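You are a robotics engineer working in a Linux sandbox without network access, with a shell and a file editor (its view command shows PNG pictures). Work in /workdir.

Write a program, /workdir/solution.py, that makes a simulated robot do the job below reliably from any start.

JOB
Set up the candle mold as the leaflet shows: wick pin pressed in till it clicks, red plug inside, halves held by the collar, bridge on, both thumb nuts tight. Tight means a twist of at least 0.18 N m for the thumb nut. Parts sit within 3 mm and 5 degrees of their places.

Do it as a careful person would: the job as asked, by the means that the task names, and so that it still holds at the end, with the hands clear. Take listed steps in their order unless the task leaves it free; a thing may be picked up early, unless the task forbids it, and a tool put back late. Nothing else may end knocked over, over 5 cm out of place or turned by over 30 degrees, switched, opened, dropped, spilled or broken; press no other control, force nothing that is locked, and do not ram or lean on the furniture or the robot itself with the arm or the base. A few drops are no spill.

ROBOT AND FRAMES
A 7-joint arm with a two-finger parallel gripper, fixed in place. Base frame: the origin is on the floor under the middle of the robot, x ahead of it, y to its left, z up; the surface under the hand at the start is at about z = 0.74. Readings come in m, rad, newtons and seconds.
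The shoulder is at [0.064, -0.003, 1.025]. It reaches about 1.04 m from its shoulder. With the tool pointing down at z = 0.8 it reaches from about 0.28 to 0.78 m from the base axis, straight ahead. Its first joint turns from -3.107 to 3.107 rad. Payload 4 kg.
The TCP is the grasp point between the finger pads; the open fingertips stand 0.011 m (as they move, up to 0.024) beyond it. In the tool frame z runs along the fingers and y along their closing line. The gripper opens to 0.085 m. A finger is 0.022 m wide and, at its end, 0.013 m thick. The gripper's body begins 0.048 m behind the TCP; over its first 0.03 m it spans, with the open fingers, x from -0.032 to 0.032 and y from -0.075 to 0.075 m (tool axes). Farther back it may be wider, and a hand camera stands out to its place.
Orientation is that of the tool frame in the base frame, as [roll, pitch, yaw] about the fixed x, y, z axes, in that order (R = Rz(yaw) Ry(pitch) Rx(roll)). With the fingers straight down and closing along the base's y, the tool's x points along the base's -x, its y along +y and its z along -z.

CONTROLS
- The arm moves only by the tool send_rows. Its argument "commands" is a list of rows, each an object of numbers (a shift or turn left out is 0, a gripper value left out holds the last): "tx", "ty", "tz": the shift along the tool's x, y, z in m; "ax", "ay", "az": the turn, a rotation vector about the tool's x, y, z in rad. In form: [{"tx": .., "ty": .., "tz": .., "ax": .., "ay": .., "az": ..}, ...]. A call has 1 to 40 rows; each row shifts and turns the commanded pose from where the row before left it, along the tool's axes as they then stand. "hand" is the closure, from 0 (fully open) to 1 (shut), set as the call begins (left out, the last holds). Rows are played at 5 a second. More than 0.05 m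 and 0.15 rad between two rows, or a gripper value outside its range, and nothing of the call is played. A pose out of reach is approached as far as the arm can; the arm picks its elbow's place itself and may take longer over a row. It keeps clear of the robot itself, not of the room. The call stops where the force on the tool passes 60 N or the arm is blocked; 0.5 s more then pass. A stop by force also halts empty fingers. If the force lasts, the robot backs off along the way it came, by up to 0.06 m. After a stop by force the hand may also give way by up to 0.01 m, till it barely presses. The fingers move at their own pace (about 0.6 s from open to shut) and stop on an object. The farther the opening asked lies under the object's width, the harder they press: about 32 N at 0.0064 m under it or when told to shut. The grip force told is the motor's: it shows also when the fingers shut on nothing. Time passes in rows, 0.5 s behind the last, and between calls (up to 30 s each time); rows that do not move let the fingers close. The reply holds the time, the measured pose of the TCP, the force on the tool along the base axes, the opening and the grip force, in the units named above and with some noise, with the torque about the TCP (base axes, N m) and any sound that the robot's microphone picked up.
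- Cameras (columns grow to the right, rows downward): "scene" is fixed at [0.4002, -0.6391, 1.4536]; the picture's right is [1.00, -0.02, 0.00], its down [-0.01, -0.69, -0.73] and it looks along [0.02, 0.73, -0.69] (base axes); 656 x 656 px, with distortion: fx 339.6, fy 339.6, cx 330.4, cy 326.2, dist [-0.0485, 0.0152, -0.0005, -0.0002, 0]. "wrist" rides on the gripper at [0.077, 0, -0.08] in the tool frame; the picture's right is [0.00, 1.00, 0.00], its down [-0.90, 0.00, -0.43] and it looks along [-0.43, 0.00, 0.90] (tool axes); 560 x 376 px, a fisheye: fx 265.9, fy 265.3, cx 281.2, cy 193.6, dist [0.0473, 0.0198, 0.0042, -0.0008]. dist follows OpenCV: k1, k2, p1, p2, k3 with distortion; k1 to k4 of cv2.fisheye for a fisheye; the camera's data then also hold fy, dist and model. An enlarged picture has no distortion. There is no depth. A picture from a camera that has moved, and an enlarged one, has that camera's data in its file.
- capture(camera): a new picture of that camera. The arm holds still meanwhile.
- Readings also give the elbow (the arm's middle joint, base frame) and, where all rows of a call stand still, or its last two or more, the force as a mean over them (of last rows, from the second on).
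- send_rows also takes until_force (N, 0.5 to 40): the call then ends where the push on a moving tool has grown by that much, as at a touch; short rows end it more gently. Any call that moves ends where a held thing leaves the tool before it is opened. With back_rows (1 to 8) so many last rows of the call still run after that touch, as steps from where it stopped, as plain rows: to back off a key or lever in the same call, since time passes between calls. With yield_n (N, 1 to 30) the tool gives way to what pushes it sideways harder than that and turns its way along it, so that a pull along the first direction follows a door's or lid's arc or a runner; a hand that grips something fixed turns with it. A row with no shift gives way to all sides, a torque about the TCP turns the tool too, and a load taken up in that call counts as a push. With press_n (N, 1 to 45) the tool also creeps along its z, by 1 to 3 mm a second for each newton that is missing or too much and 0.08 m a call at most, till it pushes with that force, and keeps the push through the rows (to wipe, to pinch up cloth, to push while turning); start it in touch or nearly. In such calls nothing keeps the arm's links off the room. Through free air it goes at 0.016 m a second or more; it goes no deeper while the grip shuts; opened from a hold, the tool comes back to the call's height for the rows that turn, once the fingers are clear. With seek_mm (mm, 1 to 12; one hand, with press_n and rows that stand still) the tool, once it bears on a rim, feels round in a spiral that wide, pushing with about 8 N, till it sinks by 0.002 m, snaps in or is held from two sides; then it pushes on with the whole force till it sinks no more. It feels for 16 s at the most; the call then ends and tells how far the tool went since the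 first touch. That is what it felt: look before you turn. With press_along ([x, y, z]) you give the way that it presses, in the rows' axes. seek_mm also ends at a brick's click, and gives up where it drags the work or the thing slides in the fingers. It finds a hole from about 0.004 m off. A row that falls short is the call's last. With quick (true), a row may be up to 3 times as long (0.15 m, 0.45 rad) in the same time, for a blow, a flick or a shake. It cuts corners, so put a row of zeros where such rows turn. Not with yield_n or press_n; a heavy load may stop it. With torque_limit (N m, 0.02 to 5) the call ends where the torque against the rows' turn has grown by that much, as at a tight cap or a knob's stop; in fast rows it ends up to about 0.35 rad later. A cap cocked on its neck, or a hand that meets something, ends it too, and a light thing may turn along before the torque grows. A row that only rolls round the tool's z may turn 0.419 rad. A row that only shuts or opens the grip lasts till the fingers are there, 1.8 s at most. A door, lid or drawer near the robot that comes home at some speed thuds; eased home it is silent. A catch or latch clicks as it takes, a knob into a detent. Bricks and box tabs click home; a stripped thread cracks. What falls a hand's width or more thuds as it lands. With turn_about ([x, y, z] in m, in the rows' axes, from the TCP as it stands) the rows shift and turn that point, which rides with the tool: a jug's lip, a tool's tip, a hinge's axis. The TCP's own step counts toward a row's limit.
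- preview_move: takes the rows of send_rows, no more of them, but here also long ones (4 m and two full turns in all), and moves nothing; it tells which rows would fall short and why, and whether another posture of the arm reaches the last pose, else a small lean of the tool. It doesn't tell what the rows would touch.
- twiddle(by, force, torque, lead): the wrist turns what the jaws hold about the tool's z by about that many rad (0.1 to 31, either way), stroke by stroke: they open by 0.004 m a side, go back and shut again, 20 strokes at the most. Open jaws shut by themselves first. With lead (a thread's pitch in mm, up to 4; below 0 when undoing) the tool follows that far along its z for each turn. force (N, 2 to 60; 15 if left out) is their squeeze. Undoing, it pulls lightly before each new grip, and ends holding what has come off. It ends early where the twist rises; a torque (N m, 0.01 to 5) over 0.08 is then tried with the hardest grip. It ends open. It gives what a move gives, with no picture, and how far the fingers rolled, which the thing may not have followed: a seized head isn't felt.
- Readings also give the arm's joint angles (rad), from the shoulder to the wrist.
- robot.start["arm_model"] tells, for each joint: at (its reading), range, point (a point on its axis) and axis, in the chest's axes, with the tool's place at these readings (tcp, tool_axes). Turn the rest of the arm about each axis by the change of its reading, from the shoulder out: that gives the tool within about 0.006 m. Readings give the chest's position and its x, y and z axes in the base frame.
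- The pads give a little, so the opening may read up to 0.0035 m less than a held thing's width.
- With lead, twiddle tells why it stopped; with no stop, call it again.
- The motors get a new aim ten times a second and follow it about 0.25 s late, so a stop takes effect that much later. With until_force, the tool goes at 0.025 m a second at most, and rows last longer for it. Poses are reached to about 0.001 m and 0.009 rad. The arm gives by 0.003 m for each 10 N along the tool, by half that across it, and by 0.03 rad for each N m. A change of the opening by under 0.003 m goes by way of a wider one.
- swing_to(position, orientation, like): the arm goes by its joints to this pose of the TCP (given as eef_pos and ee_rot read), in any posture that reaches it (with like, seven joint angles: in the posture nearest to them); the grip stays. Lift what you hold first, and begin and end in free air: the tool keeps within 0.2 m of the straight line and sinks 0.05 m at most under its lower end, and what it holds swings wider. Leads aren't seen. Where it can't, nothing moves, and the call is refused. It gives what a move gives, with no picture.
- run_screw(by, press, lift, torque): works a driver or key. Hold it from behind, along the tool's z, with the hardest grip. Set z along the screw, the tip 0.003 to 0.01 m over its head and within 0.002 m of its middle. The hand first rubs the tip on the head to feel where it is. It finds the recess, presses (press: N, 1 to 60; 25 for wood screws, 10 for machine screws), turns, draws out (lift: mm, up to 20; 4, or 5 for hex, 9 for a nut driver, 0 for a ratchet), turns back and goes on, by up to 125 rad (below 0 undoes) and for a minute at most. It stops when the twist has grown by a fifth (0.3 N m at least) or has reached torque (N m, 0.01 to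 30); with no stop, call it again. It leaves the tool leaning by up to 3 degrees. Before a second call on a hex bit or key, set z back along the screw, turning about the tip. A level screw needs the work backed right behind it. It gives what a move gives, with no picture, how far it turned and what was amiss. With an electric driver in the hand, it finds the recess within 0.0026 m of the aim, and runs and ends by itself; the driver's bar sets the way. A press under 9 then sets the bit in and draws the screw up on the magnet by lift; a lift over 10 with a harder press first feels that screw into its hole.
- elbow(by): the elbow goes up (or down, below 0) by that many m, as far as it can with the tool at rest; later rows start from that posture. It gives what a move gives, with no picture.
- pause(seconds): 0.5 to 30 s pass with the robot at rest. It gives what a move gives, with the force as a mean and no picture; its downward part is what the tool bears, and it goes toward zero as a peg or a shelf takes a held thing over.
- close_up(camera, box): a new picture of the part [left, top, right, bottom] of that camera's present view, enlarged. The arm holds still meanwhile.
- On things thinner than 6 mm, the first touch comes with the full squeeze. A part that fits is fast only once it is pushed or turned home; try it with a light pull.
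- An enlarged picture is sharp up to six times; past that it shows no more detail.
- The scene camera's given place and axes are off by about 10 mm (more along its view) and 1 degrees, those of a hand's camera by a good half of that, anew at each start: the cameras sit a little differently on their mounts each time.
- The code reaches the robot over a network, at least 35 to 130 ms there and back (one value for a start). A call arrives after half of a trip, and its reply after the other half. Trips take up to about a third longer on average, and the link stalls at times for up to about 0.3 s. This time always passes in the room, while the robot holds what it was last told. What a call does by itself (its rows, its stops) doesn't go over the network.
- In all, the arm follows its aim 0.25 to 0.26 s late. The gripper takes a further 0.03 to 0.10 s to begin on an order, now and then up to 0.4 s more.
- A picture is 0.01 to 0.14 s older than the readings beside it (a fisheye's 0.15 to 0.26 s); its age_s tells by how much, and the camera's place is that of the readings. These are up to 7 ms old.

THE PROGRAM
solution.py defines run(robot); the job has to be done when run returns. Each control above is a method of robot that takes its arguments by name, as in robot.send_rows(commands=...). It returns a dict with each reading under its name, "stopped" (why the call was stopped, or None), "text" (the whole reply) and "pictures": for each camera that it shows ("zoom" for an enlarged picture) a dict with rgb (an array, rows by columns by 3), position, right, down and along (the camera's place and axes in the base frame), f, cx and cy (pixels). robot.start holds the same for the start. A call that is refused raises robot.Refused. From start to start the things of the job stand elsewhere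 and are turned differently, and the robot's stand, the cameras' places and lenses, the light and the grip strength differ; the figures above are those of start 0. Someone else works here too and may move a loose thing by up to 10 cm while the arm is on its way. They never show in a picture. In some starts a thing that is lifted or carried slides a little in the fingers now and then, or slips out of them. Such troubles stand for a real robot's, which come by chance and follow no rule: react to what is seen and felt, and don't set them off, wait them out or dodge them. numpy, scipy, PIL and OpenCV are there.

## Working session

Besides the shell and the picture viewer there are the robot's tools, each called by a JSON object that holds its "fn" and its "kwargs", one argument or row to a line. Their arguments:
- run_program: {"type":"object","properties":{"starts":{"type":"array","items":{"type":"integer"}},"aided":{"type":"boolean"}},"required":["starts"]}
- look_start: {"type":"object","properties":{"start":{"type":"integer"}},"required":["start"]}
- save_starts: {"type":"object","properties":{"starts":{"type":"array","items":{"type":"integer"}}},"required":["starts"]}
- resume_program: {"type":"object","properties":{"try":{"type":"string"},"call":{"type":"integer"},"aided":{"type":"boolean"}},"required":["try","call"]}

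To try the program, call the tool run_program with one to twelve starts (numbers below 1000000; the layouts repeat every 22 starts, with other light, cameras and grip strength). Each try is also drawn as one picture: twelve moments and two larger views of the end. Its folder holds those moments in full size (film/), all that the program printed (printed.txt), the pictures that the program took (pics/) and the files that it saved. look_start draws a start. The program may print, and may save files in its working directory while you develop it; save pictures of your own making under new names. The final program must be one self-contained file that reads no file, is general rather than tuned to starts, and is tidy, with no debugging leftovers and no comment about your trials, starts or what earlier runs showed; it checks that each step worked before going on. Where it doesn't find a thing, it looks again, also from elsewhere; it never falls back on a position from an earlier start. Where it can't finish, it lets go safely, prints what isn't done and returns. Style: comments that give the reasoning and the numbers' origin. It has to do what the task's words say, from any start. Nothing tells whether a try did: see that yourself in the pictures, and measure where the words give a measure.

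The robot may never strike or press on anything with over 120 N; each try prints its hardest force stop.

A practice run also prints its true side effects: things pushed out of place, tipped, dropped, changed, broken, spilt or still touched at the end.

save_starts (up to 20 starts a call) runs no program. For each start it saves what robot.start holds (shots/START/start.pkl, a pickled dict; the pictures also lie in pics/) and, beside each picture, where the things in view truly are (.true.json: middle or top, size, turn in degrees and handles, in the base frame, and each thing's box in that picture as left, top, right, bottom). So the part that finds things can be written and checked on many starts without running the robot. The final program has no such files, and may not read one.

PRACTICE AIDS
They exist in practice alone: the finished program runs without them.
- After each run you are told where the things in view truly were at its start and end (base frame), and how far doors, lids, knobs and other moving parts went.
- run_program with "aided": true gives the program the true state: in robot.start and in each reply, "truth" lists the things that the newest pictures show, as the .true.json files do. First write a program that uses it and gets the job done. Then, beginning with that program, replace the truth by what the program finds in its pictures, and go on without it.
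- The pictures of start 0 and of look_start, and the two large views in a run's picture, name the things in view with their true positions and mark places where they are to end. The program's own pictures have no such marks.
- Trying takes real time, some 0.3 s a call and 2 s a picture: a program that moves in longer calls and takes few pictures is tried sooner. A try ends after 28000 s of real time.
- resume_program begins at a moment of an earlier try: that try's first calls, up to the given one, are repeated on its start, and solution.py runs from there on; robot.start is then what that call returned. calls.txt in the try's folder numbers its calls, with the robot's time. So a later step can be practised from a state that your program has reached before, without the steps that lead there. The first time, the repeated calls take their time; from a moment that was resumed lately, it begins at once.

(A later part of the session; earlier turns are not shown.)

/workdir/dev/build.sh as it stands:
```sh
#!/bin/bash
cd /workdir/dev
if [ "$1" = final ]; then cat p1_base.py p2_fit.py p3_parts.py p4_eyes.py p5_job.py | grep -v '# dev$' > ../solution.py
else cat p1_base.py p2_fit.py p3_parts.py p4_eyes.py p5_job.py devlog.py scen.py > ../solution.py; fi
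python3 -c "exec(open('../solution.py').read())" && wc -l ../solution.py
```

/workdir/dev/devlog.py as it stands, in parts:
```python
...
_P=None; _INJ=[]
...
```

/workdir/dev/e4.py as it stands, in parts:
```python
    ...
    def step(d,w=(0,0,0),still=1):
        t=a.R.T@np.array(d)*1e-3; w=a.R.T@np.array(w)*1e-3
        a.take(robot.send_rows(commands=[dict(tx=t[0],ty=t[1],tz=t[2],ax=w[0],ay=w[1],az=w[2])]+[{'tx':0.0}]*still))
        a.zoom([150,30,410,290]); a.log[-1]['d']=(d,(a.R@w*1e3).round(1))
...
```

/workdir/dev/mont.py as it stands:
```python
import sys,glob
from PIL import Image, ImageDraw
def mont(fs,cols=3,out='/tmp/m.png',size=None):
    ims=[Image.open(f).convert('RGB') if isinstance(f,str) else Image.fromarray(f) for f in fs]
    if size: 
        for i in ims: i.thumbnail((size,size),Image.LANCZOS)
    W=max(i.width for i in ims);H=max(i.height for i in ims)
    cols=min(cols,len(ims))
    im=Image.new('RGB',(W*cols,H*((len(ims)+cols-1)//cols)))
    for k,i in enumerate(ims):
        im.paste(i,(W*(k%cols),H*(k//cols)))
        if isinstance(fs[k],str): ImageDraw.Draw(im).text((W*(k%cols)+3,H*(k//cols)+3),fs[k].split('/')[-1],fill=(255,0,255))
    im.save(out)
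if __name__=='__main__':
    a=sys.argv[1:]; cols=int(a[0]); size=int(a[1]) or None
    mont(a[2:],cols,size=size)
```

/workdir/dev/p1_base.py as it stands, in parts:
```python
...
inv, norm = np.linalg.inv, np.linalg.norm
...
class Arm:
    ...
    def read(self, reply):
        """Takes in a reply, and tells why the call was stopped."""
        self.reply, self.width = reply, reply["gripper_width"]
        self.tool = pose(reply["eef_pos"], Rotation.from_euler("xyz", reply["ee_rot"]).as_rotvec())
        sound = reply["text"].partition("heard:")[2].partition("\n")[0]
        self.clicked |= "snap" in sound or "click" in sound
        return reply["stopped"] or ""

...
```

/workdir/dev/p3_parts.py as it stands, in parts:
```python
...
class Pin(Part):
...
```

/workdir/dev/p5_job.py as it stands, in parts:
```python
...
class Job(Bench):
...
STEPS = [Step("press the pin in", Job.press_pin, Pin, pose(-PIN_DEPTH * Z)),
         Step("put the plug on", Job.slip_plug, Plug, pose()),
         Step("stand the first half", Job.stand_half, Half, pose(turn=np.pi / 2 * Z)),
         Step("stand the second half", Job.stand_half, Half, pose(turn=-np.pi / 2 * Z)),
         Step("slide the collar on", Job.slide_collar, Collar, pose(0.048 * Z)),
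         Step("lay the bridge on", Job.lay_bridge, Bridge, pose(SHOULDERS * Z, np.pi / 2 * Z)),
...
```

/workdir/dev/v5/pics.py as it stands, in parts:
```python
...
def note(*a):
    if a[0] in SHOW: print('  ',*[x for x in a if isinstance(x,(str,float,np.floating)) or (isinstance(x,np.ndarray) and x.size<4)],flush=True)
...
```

{"fn": "run_program", "kwargs": {
  "starts": [132,133,134,135,136,137,138,139,140,141,142,143],
  "aided": false
}}

```text
start 132: the program ran to its end; ended at 1451 s after 632 calls; force stops 0; side effects: none; picture: runs/036_start132/film.png
truly, at the start (base frame, m): mold plug middle [0.532, 0.199, 0.749], turned 171.0 degrees; mold half middle [0.62, 0.33, 0.78], turned -43.0 degrees; mold half middle [0.497, 0.281, 0.78], turned 31.0 degrees; mold collar middle [0.571, 0.121, 0.749], turned 116.0 degrees; wick bridge middle [0.693, -0.018, 0.746], turned 78.0 degrees; wick pin middle [0.759, 0.406, 0.804], turned 180.0 degrees; thumb nut middle [0.641, -0.162, 0.748], turned -24.0 degrees; thumb nut middle [0.61, -0.051, 0.748], turned -170.0 degrees; mold foot middle [0.69, 0.17, 0.799], turned -90.0 degrees
truly, at the end (base frame, m): mold plug middle [0.69, 0.17, 0.765], turned 171.0 degrees; mold half middle [0.69, 0.182, 0.796], turned 90.0 degrees; mold half middle [0.69, 0.158, 0.796], turned -90.0 degrees; mold collar middle [0.69, 0.17, 0.813], turned 106.0 degrees; wick bridge middle [0.69, 0.17, 0.842], turned 90.0 degrees; wick pin middle [0.69, 0.17, 0.803], turned -159.0 degrees; thumb nut middle [0.69, 0.222, 0.856], turned -18.0 degrees; thumb nut middle [0.69, 0.118, 0.856], turned 177.0 degrees; mold foot middle [0.69, 0.17, 0.799], turned -90.0 degrees
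put the plug on: the red plug isn't where it was
stand the second half: the mold half slipped out of the fingers
stand the second half: the mold half slipped out of the fingers
start the second nut: the thumb nut slipped out of the fingers
The mold is set up.

start 133: the program ran to its end; ended at 1034 s after 440 calls; force stops 0; side effects: none; picture: runs/036_start133/film.png
truly, at the start (base frame, m): mold plug middle [0.542, 0.461, 0.749], turned 135.0 degrees; mold half middle [0.761, 0.403, 0.78], turned -132.0 degrees; mold half middle [0.497, 0.255, 0.78], turned -11.0 degrees; mold collar middle [0.574, 0.155, 0.749], turned -100.0 degrees; wick bridge middle [0.732, 0.043, 0.746], turned -55.0 degrees; wick pin middle [0.709, 0.556, 0.804], turned 180.0 degrees; thumb nut middle [0.583, 0.062, 0.748], turned 91.0 degrees; thumb nut middle [0.641, 0.011, 0.748], turned 124.0 degrees; mold foot middle [0.64, 0.32, 0.799], turned -90.0 degrees
truly, at the end (base frame, m): mold plug middle [0.64, 0.32, 0.765], turned 122.0 degrees; mold half middle [0.64, 0.309, 0.796], turned -90.0 degrees; mold half middle [0.64, 0.332, 0.796], turned 90.0 degrees; mold collar middle [0.64, 0.321, 0.813], turned -90.0 degrees; wick bridge middle [0.64, 0.32, 0.842], turned -90.0 degrees; wick pin middle [0.64, 0.32, 0.803], turned 159.0 degrees; thumb nut middle [0.64, 0.372, 0.856], turned 93.0 degrees; thumb nut middle [0.64, 0.268, 0.856], turned 139.0 degrees; mold foot middle [0.64, 0.32, 0.799], turned -90.0 degrees; clay wheel bead middle [0.58, -0.085, 0.748], turned -70.0 degrees
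start the first nut: the thumb nut isn't where it was
The mold is set up.

start 134: the program ran to its end; ended at 1202 s after 475 calls; force stops 0; side effects: none; picture: runs/036_start134/film.png
truly, at the start (base frame, m): mold plug middle [0.519, 0.32, 0.749], turned 5.0 degrees; mold half middle [0.767, 0.277, 0.78], turned 7.0 degrees; mold half middle [0.496, 0.427, 0.78], turned 174.0 degrees; mold collar middle [0.521, 0.144, 0.749], turned -87.0 degrees; wick bridge middle [0.74, 0.087, 0.746], turned 160.0 degrees; wick pin middle [0.708, 0.456, 0.804], turned -180.0 degrees; thumb nut middle [0.54, 0.003, 0.748], turned -38.0 degrees; thumb nut middle [0.62, -0.027, 0.748], turned -89.0 degrees; clay wheel bead middle [0.58, -0.185, 0.748], turned -70.0 degrees; clay ball bead middle [0.58, -0.27, 0.755], turned -70.0 degrees; clay bowl bead middle [0.67, -0.185, 0.751], turned -70.0 degrees; clay barrel bead middle [0.66, -0.27, 0.749], turned -70.0 degrees; clay bird middle [0.735, -0.229, 0.763], turned -90.0 degrees; mold foot middle [0.64, 0.22, 0.799], turned -90.0 degrees
truly, at the end (base frame, m): mold plug middle [0.64, 0.22, 0.765], turned -22.0 degrees; mold half middle [0.64, 0.209, 0.796], turned -90.0 degrees; mold half middle [0.64, 0.232, 0.796], turned 90.0 degrees; mold collar middle [0.64, 0.22, 0.813], turned -118.0 degrees; wick bridge middle [0.64, 0.22, 0.842], turned 90.0 degrees; wick pin middle [0.64, 0.22, 0.803], turned 169.0 degrees; thumb nut middle [0.64, 0.168, 0.856], turned -51.0 degrees; thumb nut middle [0.64, 0.272, 0.856], turned -124.0 degrees; mold foot middle [0.64, 0.22, 0.799], turned -90.0 degrees; clay wheel bead middle [0.58, -0.185, 0.748], turned -70.0 degrees
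press the pin in: the wick pin slipped out of the fingers
press the pin in: the wick pin slipped out of the fingers
The mold is set up.

start 135: the program ran to its end; ended at 924 s after 393 calls; force stops 0; side effects: none; picture: runs/036_start135/film.png
truly, at the start (base frame, m): mold plug middle [0.552, 0.412, 0.749], turned 154.0 degrees; mold half middle [0.494, 0.286, 0.78], turned 32.0 degrees; mold half middle [0.681, 0.083, 0.78], turned -134.0 degrees; mold collar middle [0.554, 0.149, 0.749], turned 159.0 degrees; wick bridge middle [0.77, 0.042, 0.746], turned -87.0 degrees; wick pin middle [0.759, 0.456, 0.804], turned 180.0 degrees; thumb nut middle [0.643, -0.007, 0.748], turned -54.0 degrees; thumb nut middle [0.702, -0.057, 0.748], turned -157.0 degrees; mold foot middle [0.69, 0.22, 0.799], turned -90.0 degrees; clay wheel bead middle [0.63, -0.185, 0.748], turned -70.0 degrees
truly, at the end (base frame, m): mold plug middle [0.69, 0.219, 0.765], turned 125.0 degrees; mold half middle [0.69, 0.208, 0.796], turned -90.0 degrees; mold half middle [0.69, 0.231, 0.796], turned 90.0 degrees; mold collar middle [0.69, 0.22, 0.813], turned 149.0 degrees; wick bridge middle [0.691, 0.219, 0.842], turned -90.0 degrees; wick pin middle [0.69, 0.22, 0.804], turned -179.0 degrees; thumb nut middle [0.69, 0.168, 0.856], turned -63.0 degrees; thumb nut middle [0.69, 0.272, 0.856], turned -158.0 degrees; mold foot middle [0.69, 0.22, 0.799], turned -90.0 degrees
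The mold is set up.

start 136: the program ran to its end; ended at 969 s after 430 calls; force stops 0; side effects: none; picture: runs/036_start136/film.png
truly, at the start (base frame, m): mold plug middle [0.625, 0.286, 0.749], turned 128.0 degrees; mold half middle [0.861, 0.322, 0.78], turned -104.0 degrees; mold half middle [0.636, 0.146, 0.78], turned 152.0 degrees; mold collar middle [0.562, 0.003, 0.749], turned -15.0 degrees; wick bridge middle [0.763, -0.125, 0.746], turned -1.0 degrees; wick pin middle [0.809, 0.356, 0.804], turned 180.0 degrees; thumb nut middle [0.6, -0.083, 0.748], turned 32.0 degrees; thumb nut middle [0.601, -0.173, 0.748], turned -80.0 degrees; mold foot middle [0.74, 0.12, 0.799], turned -90.0 degrees
truly, at the end (base frame, m): mold plug middle [0.74, 0.12, 0.765], turned 103.0 degrees; mold half middle [0.74, 0.109, 0.796], turned -90.0 degrees; mold half middle [0.74, 0.132, 0.796], turned 90.0 degrees; mold collar middle [0.74, 0.12, 0.813], turned -25.0 degrees; wick bridge middle [0.74, 0.12, 0.842], turned 90.0 degrees; wick pin middle [0.74, 0.12, 0.803], turned -170.0 degrees; thumb nut middle [0.74, 0.172, 0.856], turned 9.0 degrees; thumb nut middle [0.74, 0.068, 0.856], turned -78.0 degrees; mold foot middle [0.74, 0.12, 0.799], turned -90.0 degrees
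The mold is set up.

start 137: the program ran to its end; ended at 923 s after 383 calls; force stops 0; side effects: none; picture: runs/036_start137/film.png
truly, at the start (base frame, m): mold plug middle [0.565, 0.315, 0.749], turned 2.0 degrees; mold half middle [0.663, 0.315, 0.78], turned -106.0 degrees; mold half middle [0.549, 0.154, 0.78], turned -177.0 degrees; mold collar middle [0.539, 0.071, 0.749], turned -14.0 degrees; wick bridge middle [0.737, -0.037, 0.746], turned 122.0 degrees; wick pin middle [0.759, 0.406, 0.804], turned 180.0 degrees; thumb nut middle [0.634, -0.074, 0.748], turned 40.0 degrees; thumb nut middle [0.636, -0.135, 0.748], turned 12.0 degrees; mold foot middle [0.69, 0.17, 0.799], turned -90.0 degrees
truly, at the end (base frame, m): mold plug middle [0.69, 0.17, 0.765], turned -31.0 degrees; mold half middle [0.69, 0.182, 0.796], turned 90.0 degrees; mold half middle [0.69, 0.159, 0.796], turned -90.0 degrees; mold collar middle [0.69, 0.17, 0.813], turned -34.0 degrees; wick bridge middle [0.69, 0.17, 0.842], turned 90.0 degrees; wick pin middle [0.69, 0.17, 0.802], turned 171.0 degrees; thumb nut middle [0.69, 0.222, 0.856], turned 27.0 degrees; thumb nut middle [0.69, 0.118, 0.856], turned 13.0 degrees; mold foot middle [0.69, 0.17, 0.799], turned -90.0 degrees
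The mold is set up.

start 138: the program ran to its end; ended at 1045 s after 442 calls; force stops 0; side effects: none; picture: runs/036_start138/film.png
truly, at the start (base frame, m): mold plug middle [0.597, 0.23, 0.749], turned 171.0 degrees; mold half middle [0.472, 0.074, 0.78], turned -29.0 degrees; mold half middle [0.494, -0.029, 0.78], turned -172.0 degrees; mold collar middle [0.531, -0.119, 0.749], turned 102.0 degrees; wick bridge middle [0.72, -0.165, 0.746], turned 47.0 degrees; wick pin middle [0.708, 0.256, 0.804], turned 180.0 degrees; thumb nut middle [0.628, -0.14, 0.748], turned 121.0 degrees; thumb nut middle [0.582, -0.248, 0.748], turned 151.0 degrees; mold foot middle [0.64, 0.02, 0.799], turned -90.0 degrees
truly, at the end (base frame, m): mold plug middle [0.64, 0.02, 0.765], turned 140.0 degrees; mold half middle [0.64, 0.008, 0.796], turned -88.0 degrees; mold half middle [0.64, 0.031, 0.796], turned 92.0 degrees; mold collar middle [0.64, 0.019, 0.813], turned 82.0 degrees; wick bridge middle [0.641, 0.019, 0.842], turned 90.0 degrees; wick pin middle [0.64, 0.02, 0.803], turned 140.0 degrees; thumb nut middle [0.64, -0.032, 0.856], turned 103.0 degrees; thumb nut middle [0.64, 0.072, 0.856], turned 141.0 degrees; mold foot middle [0.64, 0.02, 0.799], turned -90.0 degrees
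slide the collar on: the collar isn't where it was
The mold is set up.

start 139: the program ran to its end; ended at 1155 s after 529 calls; force stops 0; side effects: none; picture: runs/036_start139/film.png
truly, at the start (base frame, m): mold plug middle [0.562, 0.386, 0.749], turned 123.0 degrees; mold half middle [0.548, 0.464, 0.78], turned 51.0 degrees; mold half middle [0.624, 0.319, 0.78], turned -118.0 degrees; mold collar middle [0.465, 0.122, 0.749], turned -101.0 degrees; wick bridge middle [0.663, 0.012, 0.746], turned 17.0 degrees; wick pin middle [0.708, 0.406, 0.804], turned -180.0 degrees; thumb nut middle [0.541, -0.064, 0.748], turned -72.0 degrees; thumb nut middle [0.654, -0.065, 0.748], turned -147.0 degrees
truly, at the end (base frame, m): mold plug middle [0.64, 0.17, 0.765], turned 65.0 degrees; mold half middle [0.641, 0.158, 0.796], turned -89.0 degrees; mold half middle [0.641, 0.182, 0.796], turned 91.0 degrees; mold collar middle [0.64, 0.17, 0.813], turned -140.0 degrees; wick bridge middle [0.641, 0.17, 0.842], turned 90.0 degrees; wick pin middle [0.64, 0.17, 0.803], turned 160.0 degrees; thumb nut middle [0.64, 0.118, 0.856], turned -85.0 degrees; thumb nut middle [0.64, 0.222, 0.856], turned -159.0 degrees; mold foot middle [0.64, 0.17, 0.799], turned -90.0 degrees; leaflet middle [0.882, 0.074, 0.873], turned -84.0 degrees
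put the plug on: the red plug isn't where it was
lay the bridge on: the bridge isn't where it was
lay the bridge on: the bridge isn't where it was
The mold is set up.

start 140: the program ran to its end; ended at 905 s after 382 calls; force stops 0; side effects: none; picture: runs/036_start140/film.png
truly, at the start (base frame, m): mold plug middle [0.574, 0.143, 0.749], turned -25.0 degrees; mold half middle [0.615, 0.381, 0.78], turned 138.0 degrees; mold half middle [0.529, 0.265, 0.78], turned -57.0 degrees; mold collar middle [0.576, 0.021, 0.749], turned 29.0 degrees; wick bridge middle [0.672, -0.09, 0.746], turned 159.0 degrees; wick pin middle [0.758, 0.306, 0.804], turned 180.0 degrees; thumb nut middle [0.507, -0.065, 0.748], turned -14.0 degrees; thumb nut middle [0.574, -0.104, 0.748], turned 174.0 degrees; mold foot middle [0.69, 0.07, 0.799], turned -90.0 degrees
truly, at the end (base frame, m): mold plug middle [0.69, 0.07, 0.765], turned -44.0 degrees; mold half middle [0.69, 0.059, 0.796], turned -90.0 degrees; mold half middle [0.69, 0.082, 0.796], turned 90.0 degrees; mold collar middle [0.689, 0.07, 0.813], turned 29.0 degrees; wick bridge middle [0.691, 0.07, 0.842], turned 90.0 degrees; wick pin middle [0.69, 0.07, 0.803], turned 150.0 degrees; thumb nut middle [0.69, 0.122, 0.856], turned -26.0 degrees; thumb nut middle [0.69, 0.018, 0.856], turned 153.0 degrees; mold foot middle [0.69, 0.07, 0.799], turned -90.0 degrees
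The mold is set up.

start 141: the program ran to its end; ended at 2214 s after 850 calls; force stops 0; side effects: none; picture: runs/036_start141/film.png
truly, at the start (base frame, m): mold plug middle [0.554, 0.362, 0.749], turned -60.0 degrees; mold half middle [0.615, 0.448, 0.78], turned 77.0 degrees; mold half middle [0.632, 0.367, 0.78], turned -143.0 degrees; mold collar middle [0.585, 0.12, 0.749], turned -78.0 degrees; wick bridge middle [0.726, 0.013, 0.746], turned 117.0 degrees; wick pin middle [0.758, 0.456, 0.804], turned -180.0 degrees; thumb nut middle [0.548, -0.07, 0.748], turned -64.0 degrees; thumb nut middle [0.696, -0.103, 0.748], turned -56.0 degrees
truly, at the end (base frame, m): mold plug middle [0.694, 0.218, 0.765], turned -110.0 degrees; mold half middle [0.694, 0.207, 0.796], turned -87.0 degrees; mold half middle [0.693, 0.23, 0.796], turned 92.0 degrees; mold collar middle [0.694, 0.218, 0.813], turned -115.0 degrees; wick bridge middle [0.694, 0.217, 0.842], turned 93.0 degrees; wick pin middle [0.694, 0.218, 0.803], turned -20.0 degrees; thumb nut middle [0.697, 0.166, 0.856], turned -56.0 degrees; thumb nut middle [0.692, 0.27, 0.856], turned -73.0 degrees; mold foot middle [0.694, 0.218, 0.799], turned -87.0 degrees
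press the pin in: the wick pin slipped out of the fingers
press the pin in: stopped in row 2: the arm was blocked (hand on something outside); the commanded pose is now the measured one
press the pin in: stopped in row 2: the arm was blocked (hand on something outside); the commanded pose is now the measured one
press the pin in: stopped in row 2: the arm was blocked (hand on something outside); the commanded pose is now the measured one
press the pin in: the fingers missed the wick pin
press the pin in: stopped in row 2: the arm was blocked (hand on something outside); the commanded pose is now the measured one
press the pin in: the fingers missed the wick pin
press the pin in: the wick pin slipped out of the fingers
The mold is set up.

start 142: the program ran to its end; ended at 1191 s after 477 calls; force stops 0; side effects: none; picture: runs/036_start142/film.png
truly, at the start (base frame, m): mold plug middle [0.532, 0.234, 0.749], turned 18.0 degrees; mold half middle [0.732, 0.092, 0.78], turned -15.0 degrees; mold half middle [0.628, 0.368, 0.78], turned -146.0 degrees; mold collar middle [0.461, 0.112, 0.749], turned 109.0 degrees; wick bridge middle [0.73, -0.074, 0.746], turned -175.0 degrees; wick pin middle [0.708, 0.356, 0.804], turned -180.0 degrees; thumb nut middle [0.578, -0.116, 0.748], turned 39.0 degrees; thumb nut middle [0.633, -0.128, 0.748], turned -132.0 degrees; clay wheel bead middle [0.58, -0.285, 0.748], turned -70.0 degrees; clay bowl bead middle [0.67, -0.285, 0.751], turned -70.0 degrees; mold foot middle [0.64, 0.12, 0.799], turned -90.0 degrees; clay ball bead middle [0.58, -0.37, 0.755], turned -70.0 degrees; clay bird middle [0.735, -0.329, 0.763], turned -90.0 degrees; clay barrel bead middle [0.66, -0.37, 0.749], turned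 -70.0 degrees
truly, at the end (base frame, m): mold plug middle [0.64, 0.121, 0.765], turned -14.0 degrees; mold half middle [0.64, 0.11, 0.796], turned -90.0 degrees; mold half middle [0.64, 0.133, 0.796], turned 90.0 degrees; mold collar middle [0.64, 0.121, 0.813], turned 64.0 degrees; wick bridge middle [0.64, 0.121, 0.842], turned -90.0 degrees; wick pin middle [0.64, 0.121, 0.803], turned -146.0 degrees; thumb nut middle [0.641, 0.173, 0.856], turned 18.0 degrees; thumb nut middle [0.64, 0.069, 0.856], turned -143.0 degrees; mold foot middle [0.64, 0.121, 0.799], turned -91.0 degrees
press the pin in: the wick pin slipped out of the fingers
press the pin in: the wick pin slipped out of the fingers
The mold is set up.

start 143: the program ran to its end; ended at 1085 s after 490 calls; force stops 0; side effects: none; picture: runs/036_start143/film.png
truly, at the start (base frame, m): mold plug middle [0.427, 0.203, 0.749], turned 29.0 degrees; mold half middle [0.673, 0.33, 0.78], turned 106.0 degrees; mold half middle [0.747, 0.173, 0.78], turned 92.0 degrees; mold collar middle [0.485, 0.089, 0.749], turned 15.0 degrees; wick bridge middle [0.746, 0.042, 0.746], turned -68.0 degrees; wick pin middle [0.709, 0.406, 0.804], turned 180.0 degrees; thumb nut middle [0.642, 0.027, 0.748], turned -138.0 degrees; thumb nut middle [0.559, 0.0, 0.748], turned -66.0 degrees; mold foot middle [0.64, 0.17, 0.799], turned -90.0 degrees
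truly, at the end (base frame, m): mold plug middle [0.64, 0.17, 0.765], turned 5.0 degrees; mold half middle [0.641, 0.159, 0.796], turned -90.0 degrees; mold half middle [0.64, 0.182, 0.796], turned 90.0 degrees; mold collar middle [0.641, 0.17, 0.813], turned -25.0 degrees; wick bridge middle [0.641, 0.17, 0.842], turned -90.0 degrees; wick pin middle [0.641, 0.17, 0.803], turned 162.0 degrees; thumb nut middle [0.64, 0.118, 0.856], turned -135.0 degrees; thumb nut middle [0.641, 0.222, 0.856], turned -81.0 degrees; mold foot middle [0.641, 0.17, 0.799], turned -90.0 degrees
press the pin in: not all the parts are to be seen
lay the bridge on: the bridge isn't where it was
The mold is set up.
```

View /workdir/runs/036_start141/film.png

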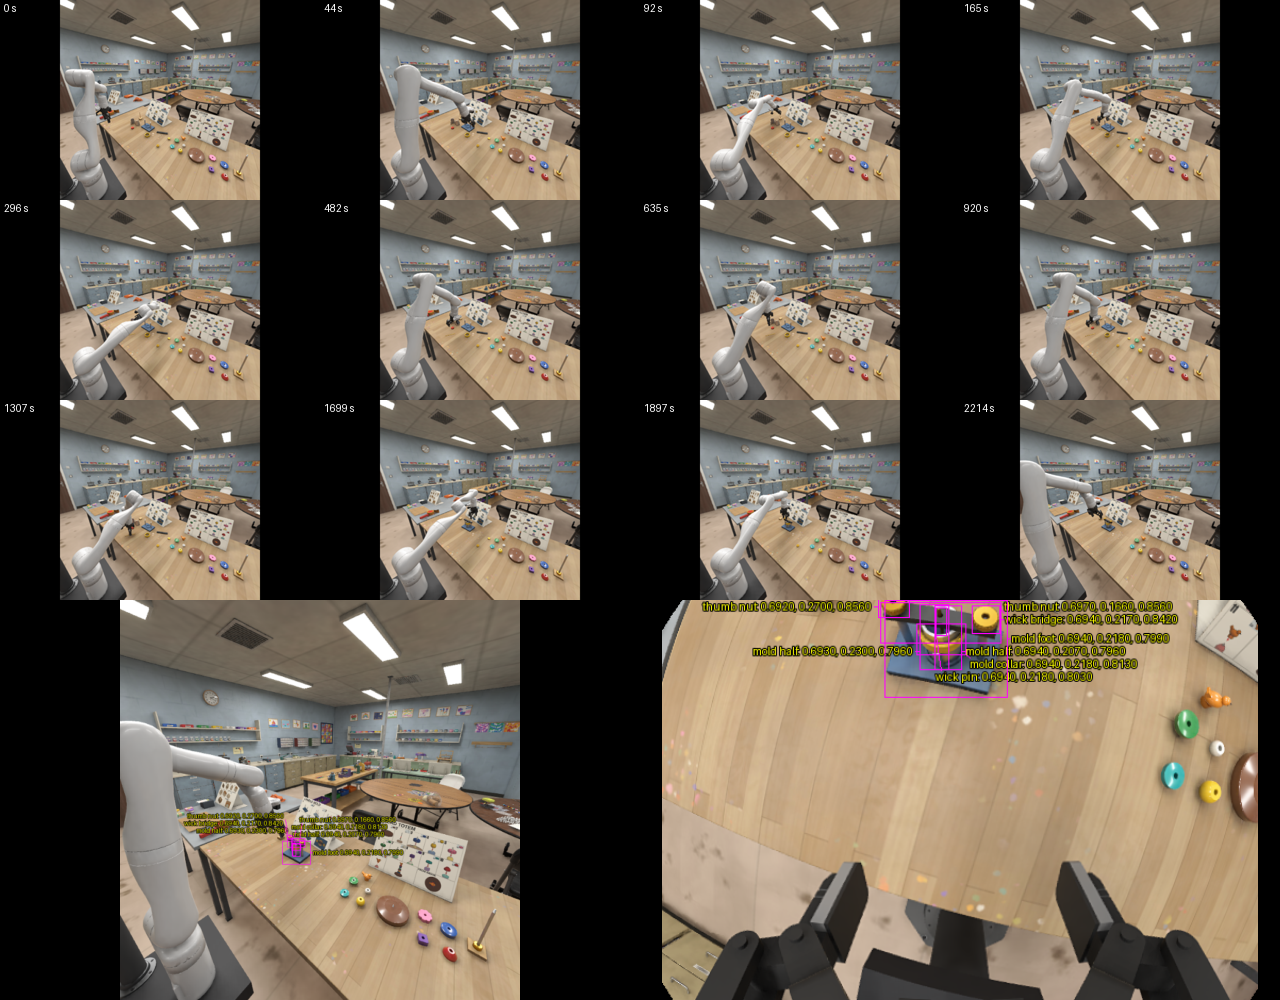

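```bash
cd /workdir; cp solution.py dev/final_036.py; ls runs/036_start141; ls runs/036_start141/pics | wc -l; ls runs/036_start141/pics | head -150 | tr '\n' ' '; head -5 runs/036_start141/calls.txt; cat dev/pics.py
```

```text
calls.txt
film
film.png
pics
printed.txt
solution.py
450
000_scene.json 000_scene.png 000_wrist.json 000_wrist.png 001_wrist.json 001_wrist.png 006_wrist.json 006_wrist.png 009_zoom.json 009_zoom.png 011_zoom.json 011_zoom.png 014_zoom.json 014_zoom.png 016_zoom.json 016_zoom.png 019_zoom.json 019_zoom.png 022_wrist.json 022_wrist.png 024_wrist.json 024_wrist.png 026_wrist.json 026_wrist.png 029_wrist.json 029_wrist.png 031_wrist.json 031_wrist.png 033_wrist.json 033_wrist.png 036_wrist.json 036_wrist.png 038_wrist.json 038_wrist.png 042_zoom.json 042_zoom.png 044_zoom.json 044_zoom.png 049_zoom.json 049_zoom.png 061_zoom.json 061_zoom.png 063_zoom.json 063_zoom.png 071_zoom.json 071_zoom.png 074_wrist.json 074_wrist.png 076_wrist.json 076_wrist.png 078_wrist.json 078_wrist.png 080_wrist.json 080_wrist.png 083_wrist.json 083_wrist.png 085_wrist.json 085_wrist.png 087_wrist.json 087_wrist.png 089_wrist.json 089_wrist.png 092_zoom.json 092_zoom.png 094_zoom.json 094_zoom.png 096_zoom.json 096_zoom.png 099_zoom.json 099_zoom.png 102_zoom.json 102_zoom.png 121_zoom.json 121_zoom.png 123_zoom.json 123_zoom.png 125_zoom.json 125_zoom.png 127_zoom.json 127_zoom.png 129_zoom.json 129_zoom.png 144_zoom.json 144_zoom.png 146_wrist.json 146_wrist.png 148_wrist.json 148_wrist.png 151_wrist.json 151_wrist.png 153_wrist.json 153_wrist.png 155_wrist.json 155_wrist.png 157_wrist.json 157_wrist.png 159_wrist.json 159_wrist.png 161_wrist.json 161_wrist.png 164_zoom.json 164_zoom.png 166_zoom.json 166_zoom.png 168_zoom.json 168_zoom.png 170_zoom.json 170_zoom.png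 172_zoom.json 172_zoom.png 186_zoom.json 186_zoom.png 188_wrist.json 188_wrist.png 190_wrist.json 190_wrist.png 192_wrist.json 192_wrist.png 194_wrist.json 194_wrist.png 196_wrist.json 196_wrist.png 198_wrist.json 198_wrist.png 200_wrist.json 200_wrist.png 202_wrist.json 202_wrist.png 205_zoom.json 205_zoom.png 207_zoom.json 207_zoom.png 209_zoom.json 209_zoom.png 211_zoom.json 211_zoom.png 213_zoom.json 213_zoom.png 231_zoom.json 231_zoom.png 234_wrist.json 234_wrist.png 236_wrist.json 236_wrist.png 238_wrist.json 238_wrist.png 240_wrist.json 240_wrist.png 242_wrist.json 242_wrist.png 1 0.1 s capture
2 1.3 s send_rows
3 7.3 s send_rows
4 8.5 s send_rows
5 8.6 s capture
# rebuild views from the pics folder of a run of the final build
import sys,re,glob,json,time
import numpy as np
np.set_printoptions(precision=3,suppress=True,linewidth=200)
NOTES=[]
def note(*a):
    if a[0] in SHOW: print('  ',*[x for x in a if isinstance(x,(str,float,np.floating)) or (isinstance(x,np.ndarray) and x.size<4)],flush=True)
SHOW={'traces','search'}
for f in('p1_base','p2_fit','p3_parts','p4_eyes','p5_job'): exec(open('/workdir/dev/'+f+'.py').read())
def files(d): return [f[:-5] for f in sorted(glob.glob('/workdir/runs/%s/pics/*.json'%d),key=lambda f:int(f.split('/')[-1].split('_')[0])) if 'scene' not in f][1:]
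def load(f):
    p=json.load(open(f+'.json')); p['rgb']=cv2.imread(f+'.png')[...,::-1]
    C=np.eye(4); C[:3,:3]=Rotation.from_matrix(np.c_[p['right'],p['down'],p['along']]).as_matrix(); C[:3,3]=p['position']
    return View(p,C@inv(MOUNT))
def bench(F,foot):
    j=Job.__new__(Job); e=j.eyes=Eyes.__new__(Eyes); e.mount=MOUNT
    z=[f for f in F if 'zoom' in f][:5]
    j.foot,s=e.calibrate([load(f) for f in z],foot); j.table=j.foot[2,3]-PLATE; print('calib',s)
    j.done={}; j.loose=[]; j.clutter=np.zeros((0,3)); j.first_look=None; j.unsure={}; j.misses=Counter(); j.tried=[]
    return j
def survey(j,fs):
    it=iter(fs); j.travel=lambda *a,**k:None; j.eyes.wide=lambda:load(next(it)); j.survey(j.wanted())
```

```bash
cd /workdir; python3 dev/mont.py 5 300 $(for n in 061 063 071 092 096 102 121 125 129 144 164 168 172 186 205 209 213 231; do echo runs/036_start141/pics/${n}_zoom.png; done); sed -n 50,145p runs/036_start141/calls.txt | awk '{printf "%s %s %s; ", $1,$2,$4}'; cat runs/036_start141/printed.txt
```

```text
50 99.2 close_up; 51 101.0 send_rows; 52 101.1 close_up; 53 106.1 send_rows; 54 107.8 send_rows; 55 108.6 send_rows; 56 115.3 send_rows; 57 118.9 send_rows; 58 118.9 close_up; 59 122.6 send_rows; 60 122.6 capture; 61 124.5 send_rows; 62 124.5 capture; 63 126.3 send_rows; 64 126.4 capture; 65 128.4 send_rows; 66 128.5 capture; 67 130.9 send_rows; 68 131.0 capture; 69 133.0 send_rows; 70 133.1 capture; 71 135.3 send_rows; 72 135.4 capture; 73 137.6 send_rows; 74 137.7 capture; 75 165.4 send_rows; 76 165.5 close_up; 77 168.5 send_rows; 78 168.6 close_up; 79 172.0 send_rows; 80 172.1 close_up; 81 175.5 send_rows; 82 175.6 close_up; 83 176.4 send_rows; 84 179.6 send_rows; 85 179.7 close_up; 86 210.1 send_rows; 87 216.2 send_rows; 88 217.2 send_rows; 89 218.6 send_rows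; 90 219.6 send_rows; 91 220.9 send_rows; 92 222.5 send_rows; 93 227.6 send_rows; 94 232.4 send_rows; 95 241.0 send_rows; 96 247.9 send_rows; 97 249.3 send_rows; 98 251.1 send_rows; 99 254.3 send_rows; 100 254.4 close_up; 101 257.4 send_rows; 102 257.5 close_up; 103 260.3 send_rows; 104 260.4 close_up; 105 263.2 send_rows; 106 263.3 close_up; 107 266.3 send_rows; 108 266.4 close_up; 109 296.3 send_rows; 110 302.5 send_rows; 111 303.5 send_rows; 112 304.4 send_rows; 113 305.8 send_rows; 114 306.8 send_rows; 115 308.3 send_rows; 116 309.5 send_rows; 117 311.3 send_rows; 118 312.1 send_rows; 119 317.7 send_rows; 120 321.3 send_rows; 121 321.4 close_up; 122 324.8 send_rows; 123 324.9 capture; 124 326.7 send_rows; 125 326.8 capture; 126 328.6 send_rows; 127 328.6 capture; 128 330.6 send_rows; 129 330.7 capture; 130 333.3 send_rows; 131 333.4 capture; 132 335.4 send_rows; 133 335.5 capture; 134 337.7 send_rows; 135 337.8 capture; 136 340.0 send_rows; 137 340.1 capture; 138 369.0 send_rows; 139 369.0 close_up; 140 372.3 send_rows; 141 372.3 close_up; 142 375.8 send_rows; 143 375.8 close_up; 144 379.3 send_rows; 145 379.3 close_up; press the pin in: the wick pin slipped out of the fingers
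press the pin in: stopped in row 2: the arm was blocked (hand on something outside); the commanded pose is now the measured one
press the pin in: stopped in row 2: the arm was blocked (hand on something outside); the commanded pose is now the measured one
press the pin in: stopped in row 2: the arm was blocked (hand on something outside); the commanded pose is now the measured one
press the pin in: the fingers missed the wick pin
press the pin in: stopped in row 2: the arm was blocked (hand on something outside); the commanded pose is now the measured one
press the pin in: the fingers missed the wick pin
press the pin in: the wick pin slipped out of the fingers
The mold is set up.
```

View /tmp/m.png

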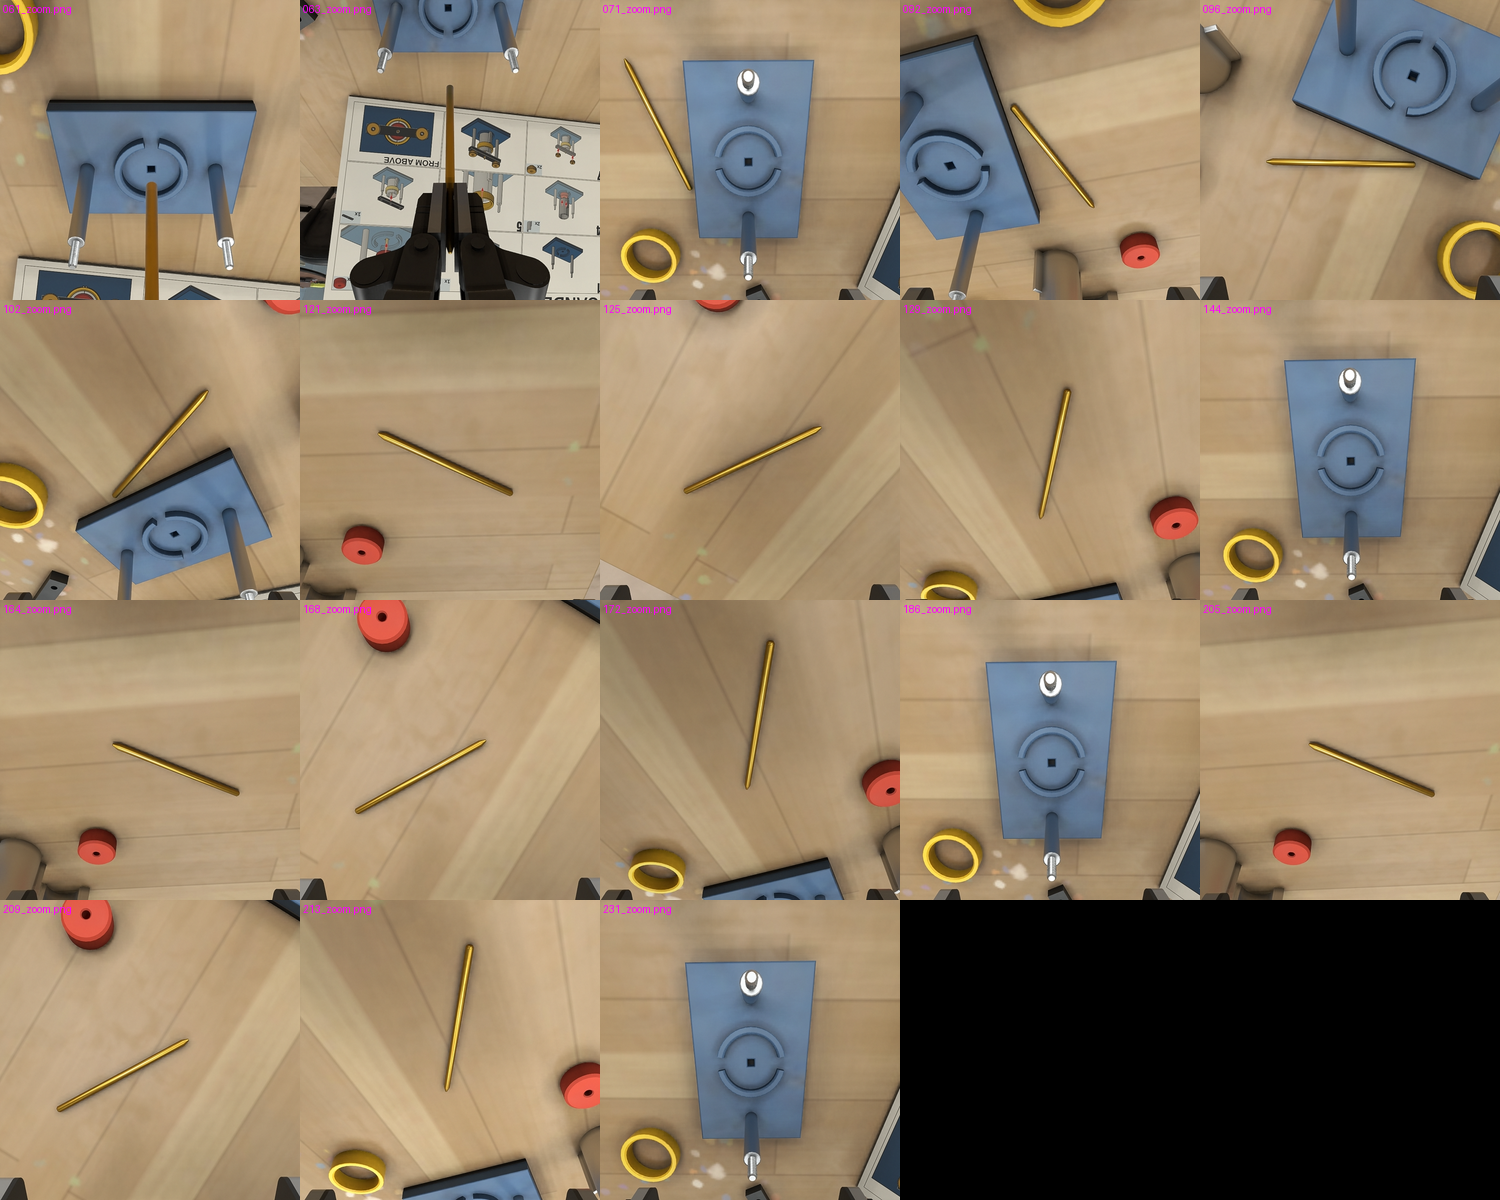

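```bash
cd /workdir/dev; cp scen.py scen_nut.py; cat > scen.py <<'EOF'
def _scenario(rng):
    plug=[t['centre'] for t in _P.truth if t['name']=='mold plug']
    if plug and norm(np.array(plug[0][:2])-(.554,.362))<.003 and not _INJ: note('inject','none'); return
    for _ in range(2):
        ph=[('check_foot',0),('check_foot',1),('present',2),('present',3),('bring',0)][rng.choice(5,p=[.3,.2,.2,.15,.15])]
        _INJ.append([Pin.name,*ph,round(rng.uniform(.5,1),2)])
    note('inject',str(_INJ))
def _short():
    del STEPS[2:]
_short()
EOF
./build.sh
```

```text
1756 ../solution.py
```

```bash
cd /workdir/dev; python3 - <<'EOF'
s=open('scen.py').read()
s=s[:s.index('def _short')]+'''class _Enough(BaseException): pass
_do=Job.do
def _do2(s,step):
    if step.kind is Plug: raise _Enough()
    _do(s,step)
Job.do=_do2
_run2=run
def run(robot):
    try: _run2(robot)
    except _Enough: print('pin done')
'''
open('scen.py','w').write(s)
EOF
./build.sh
```

```text
1763 ../solution.py
```

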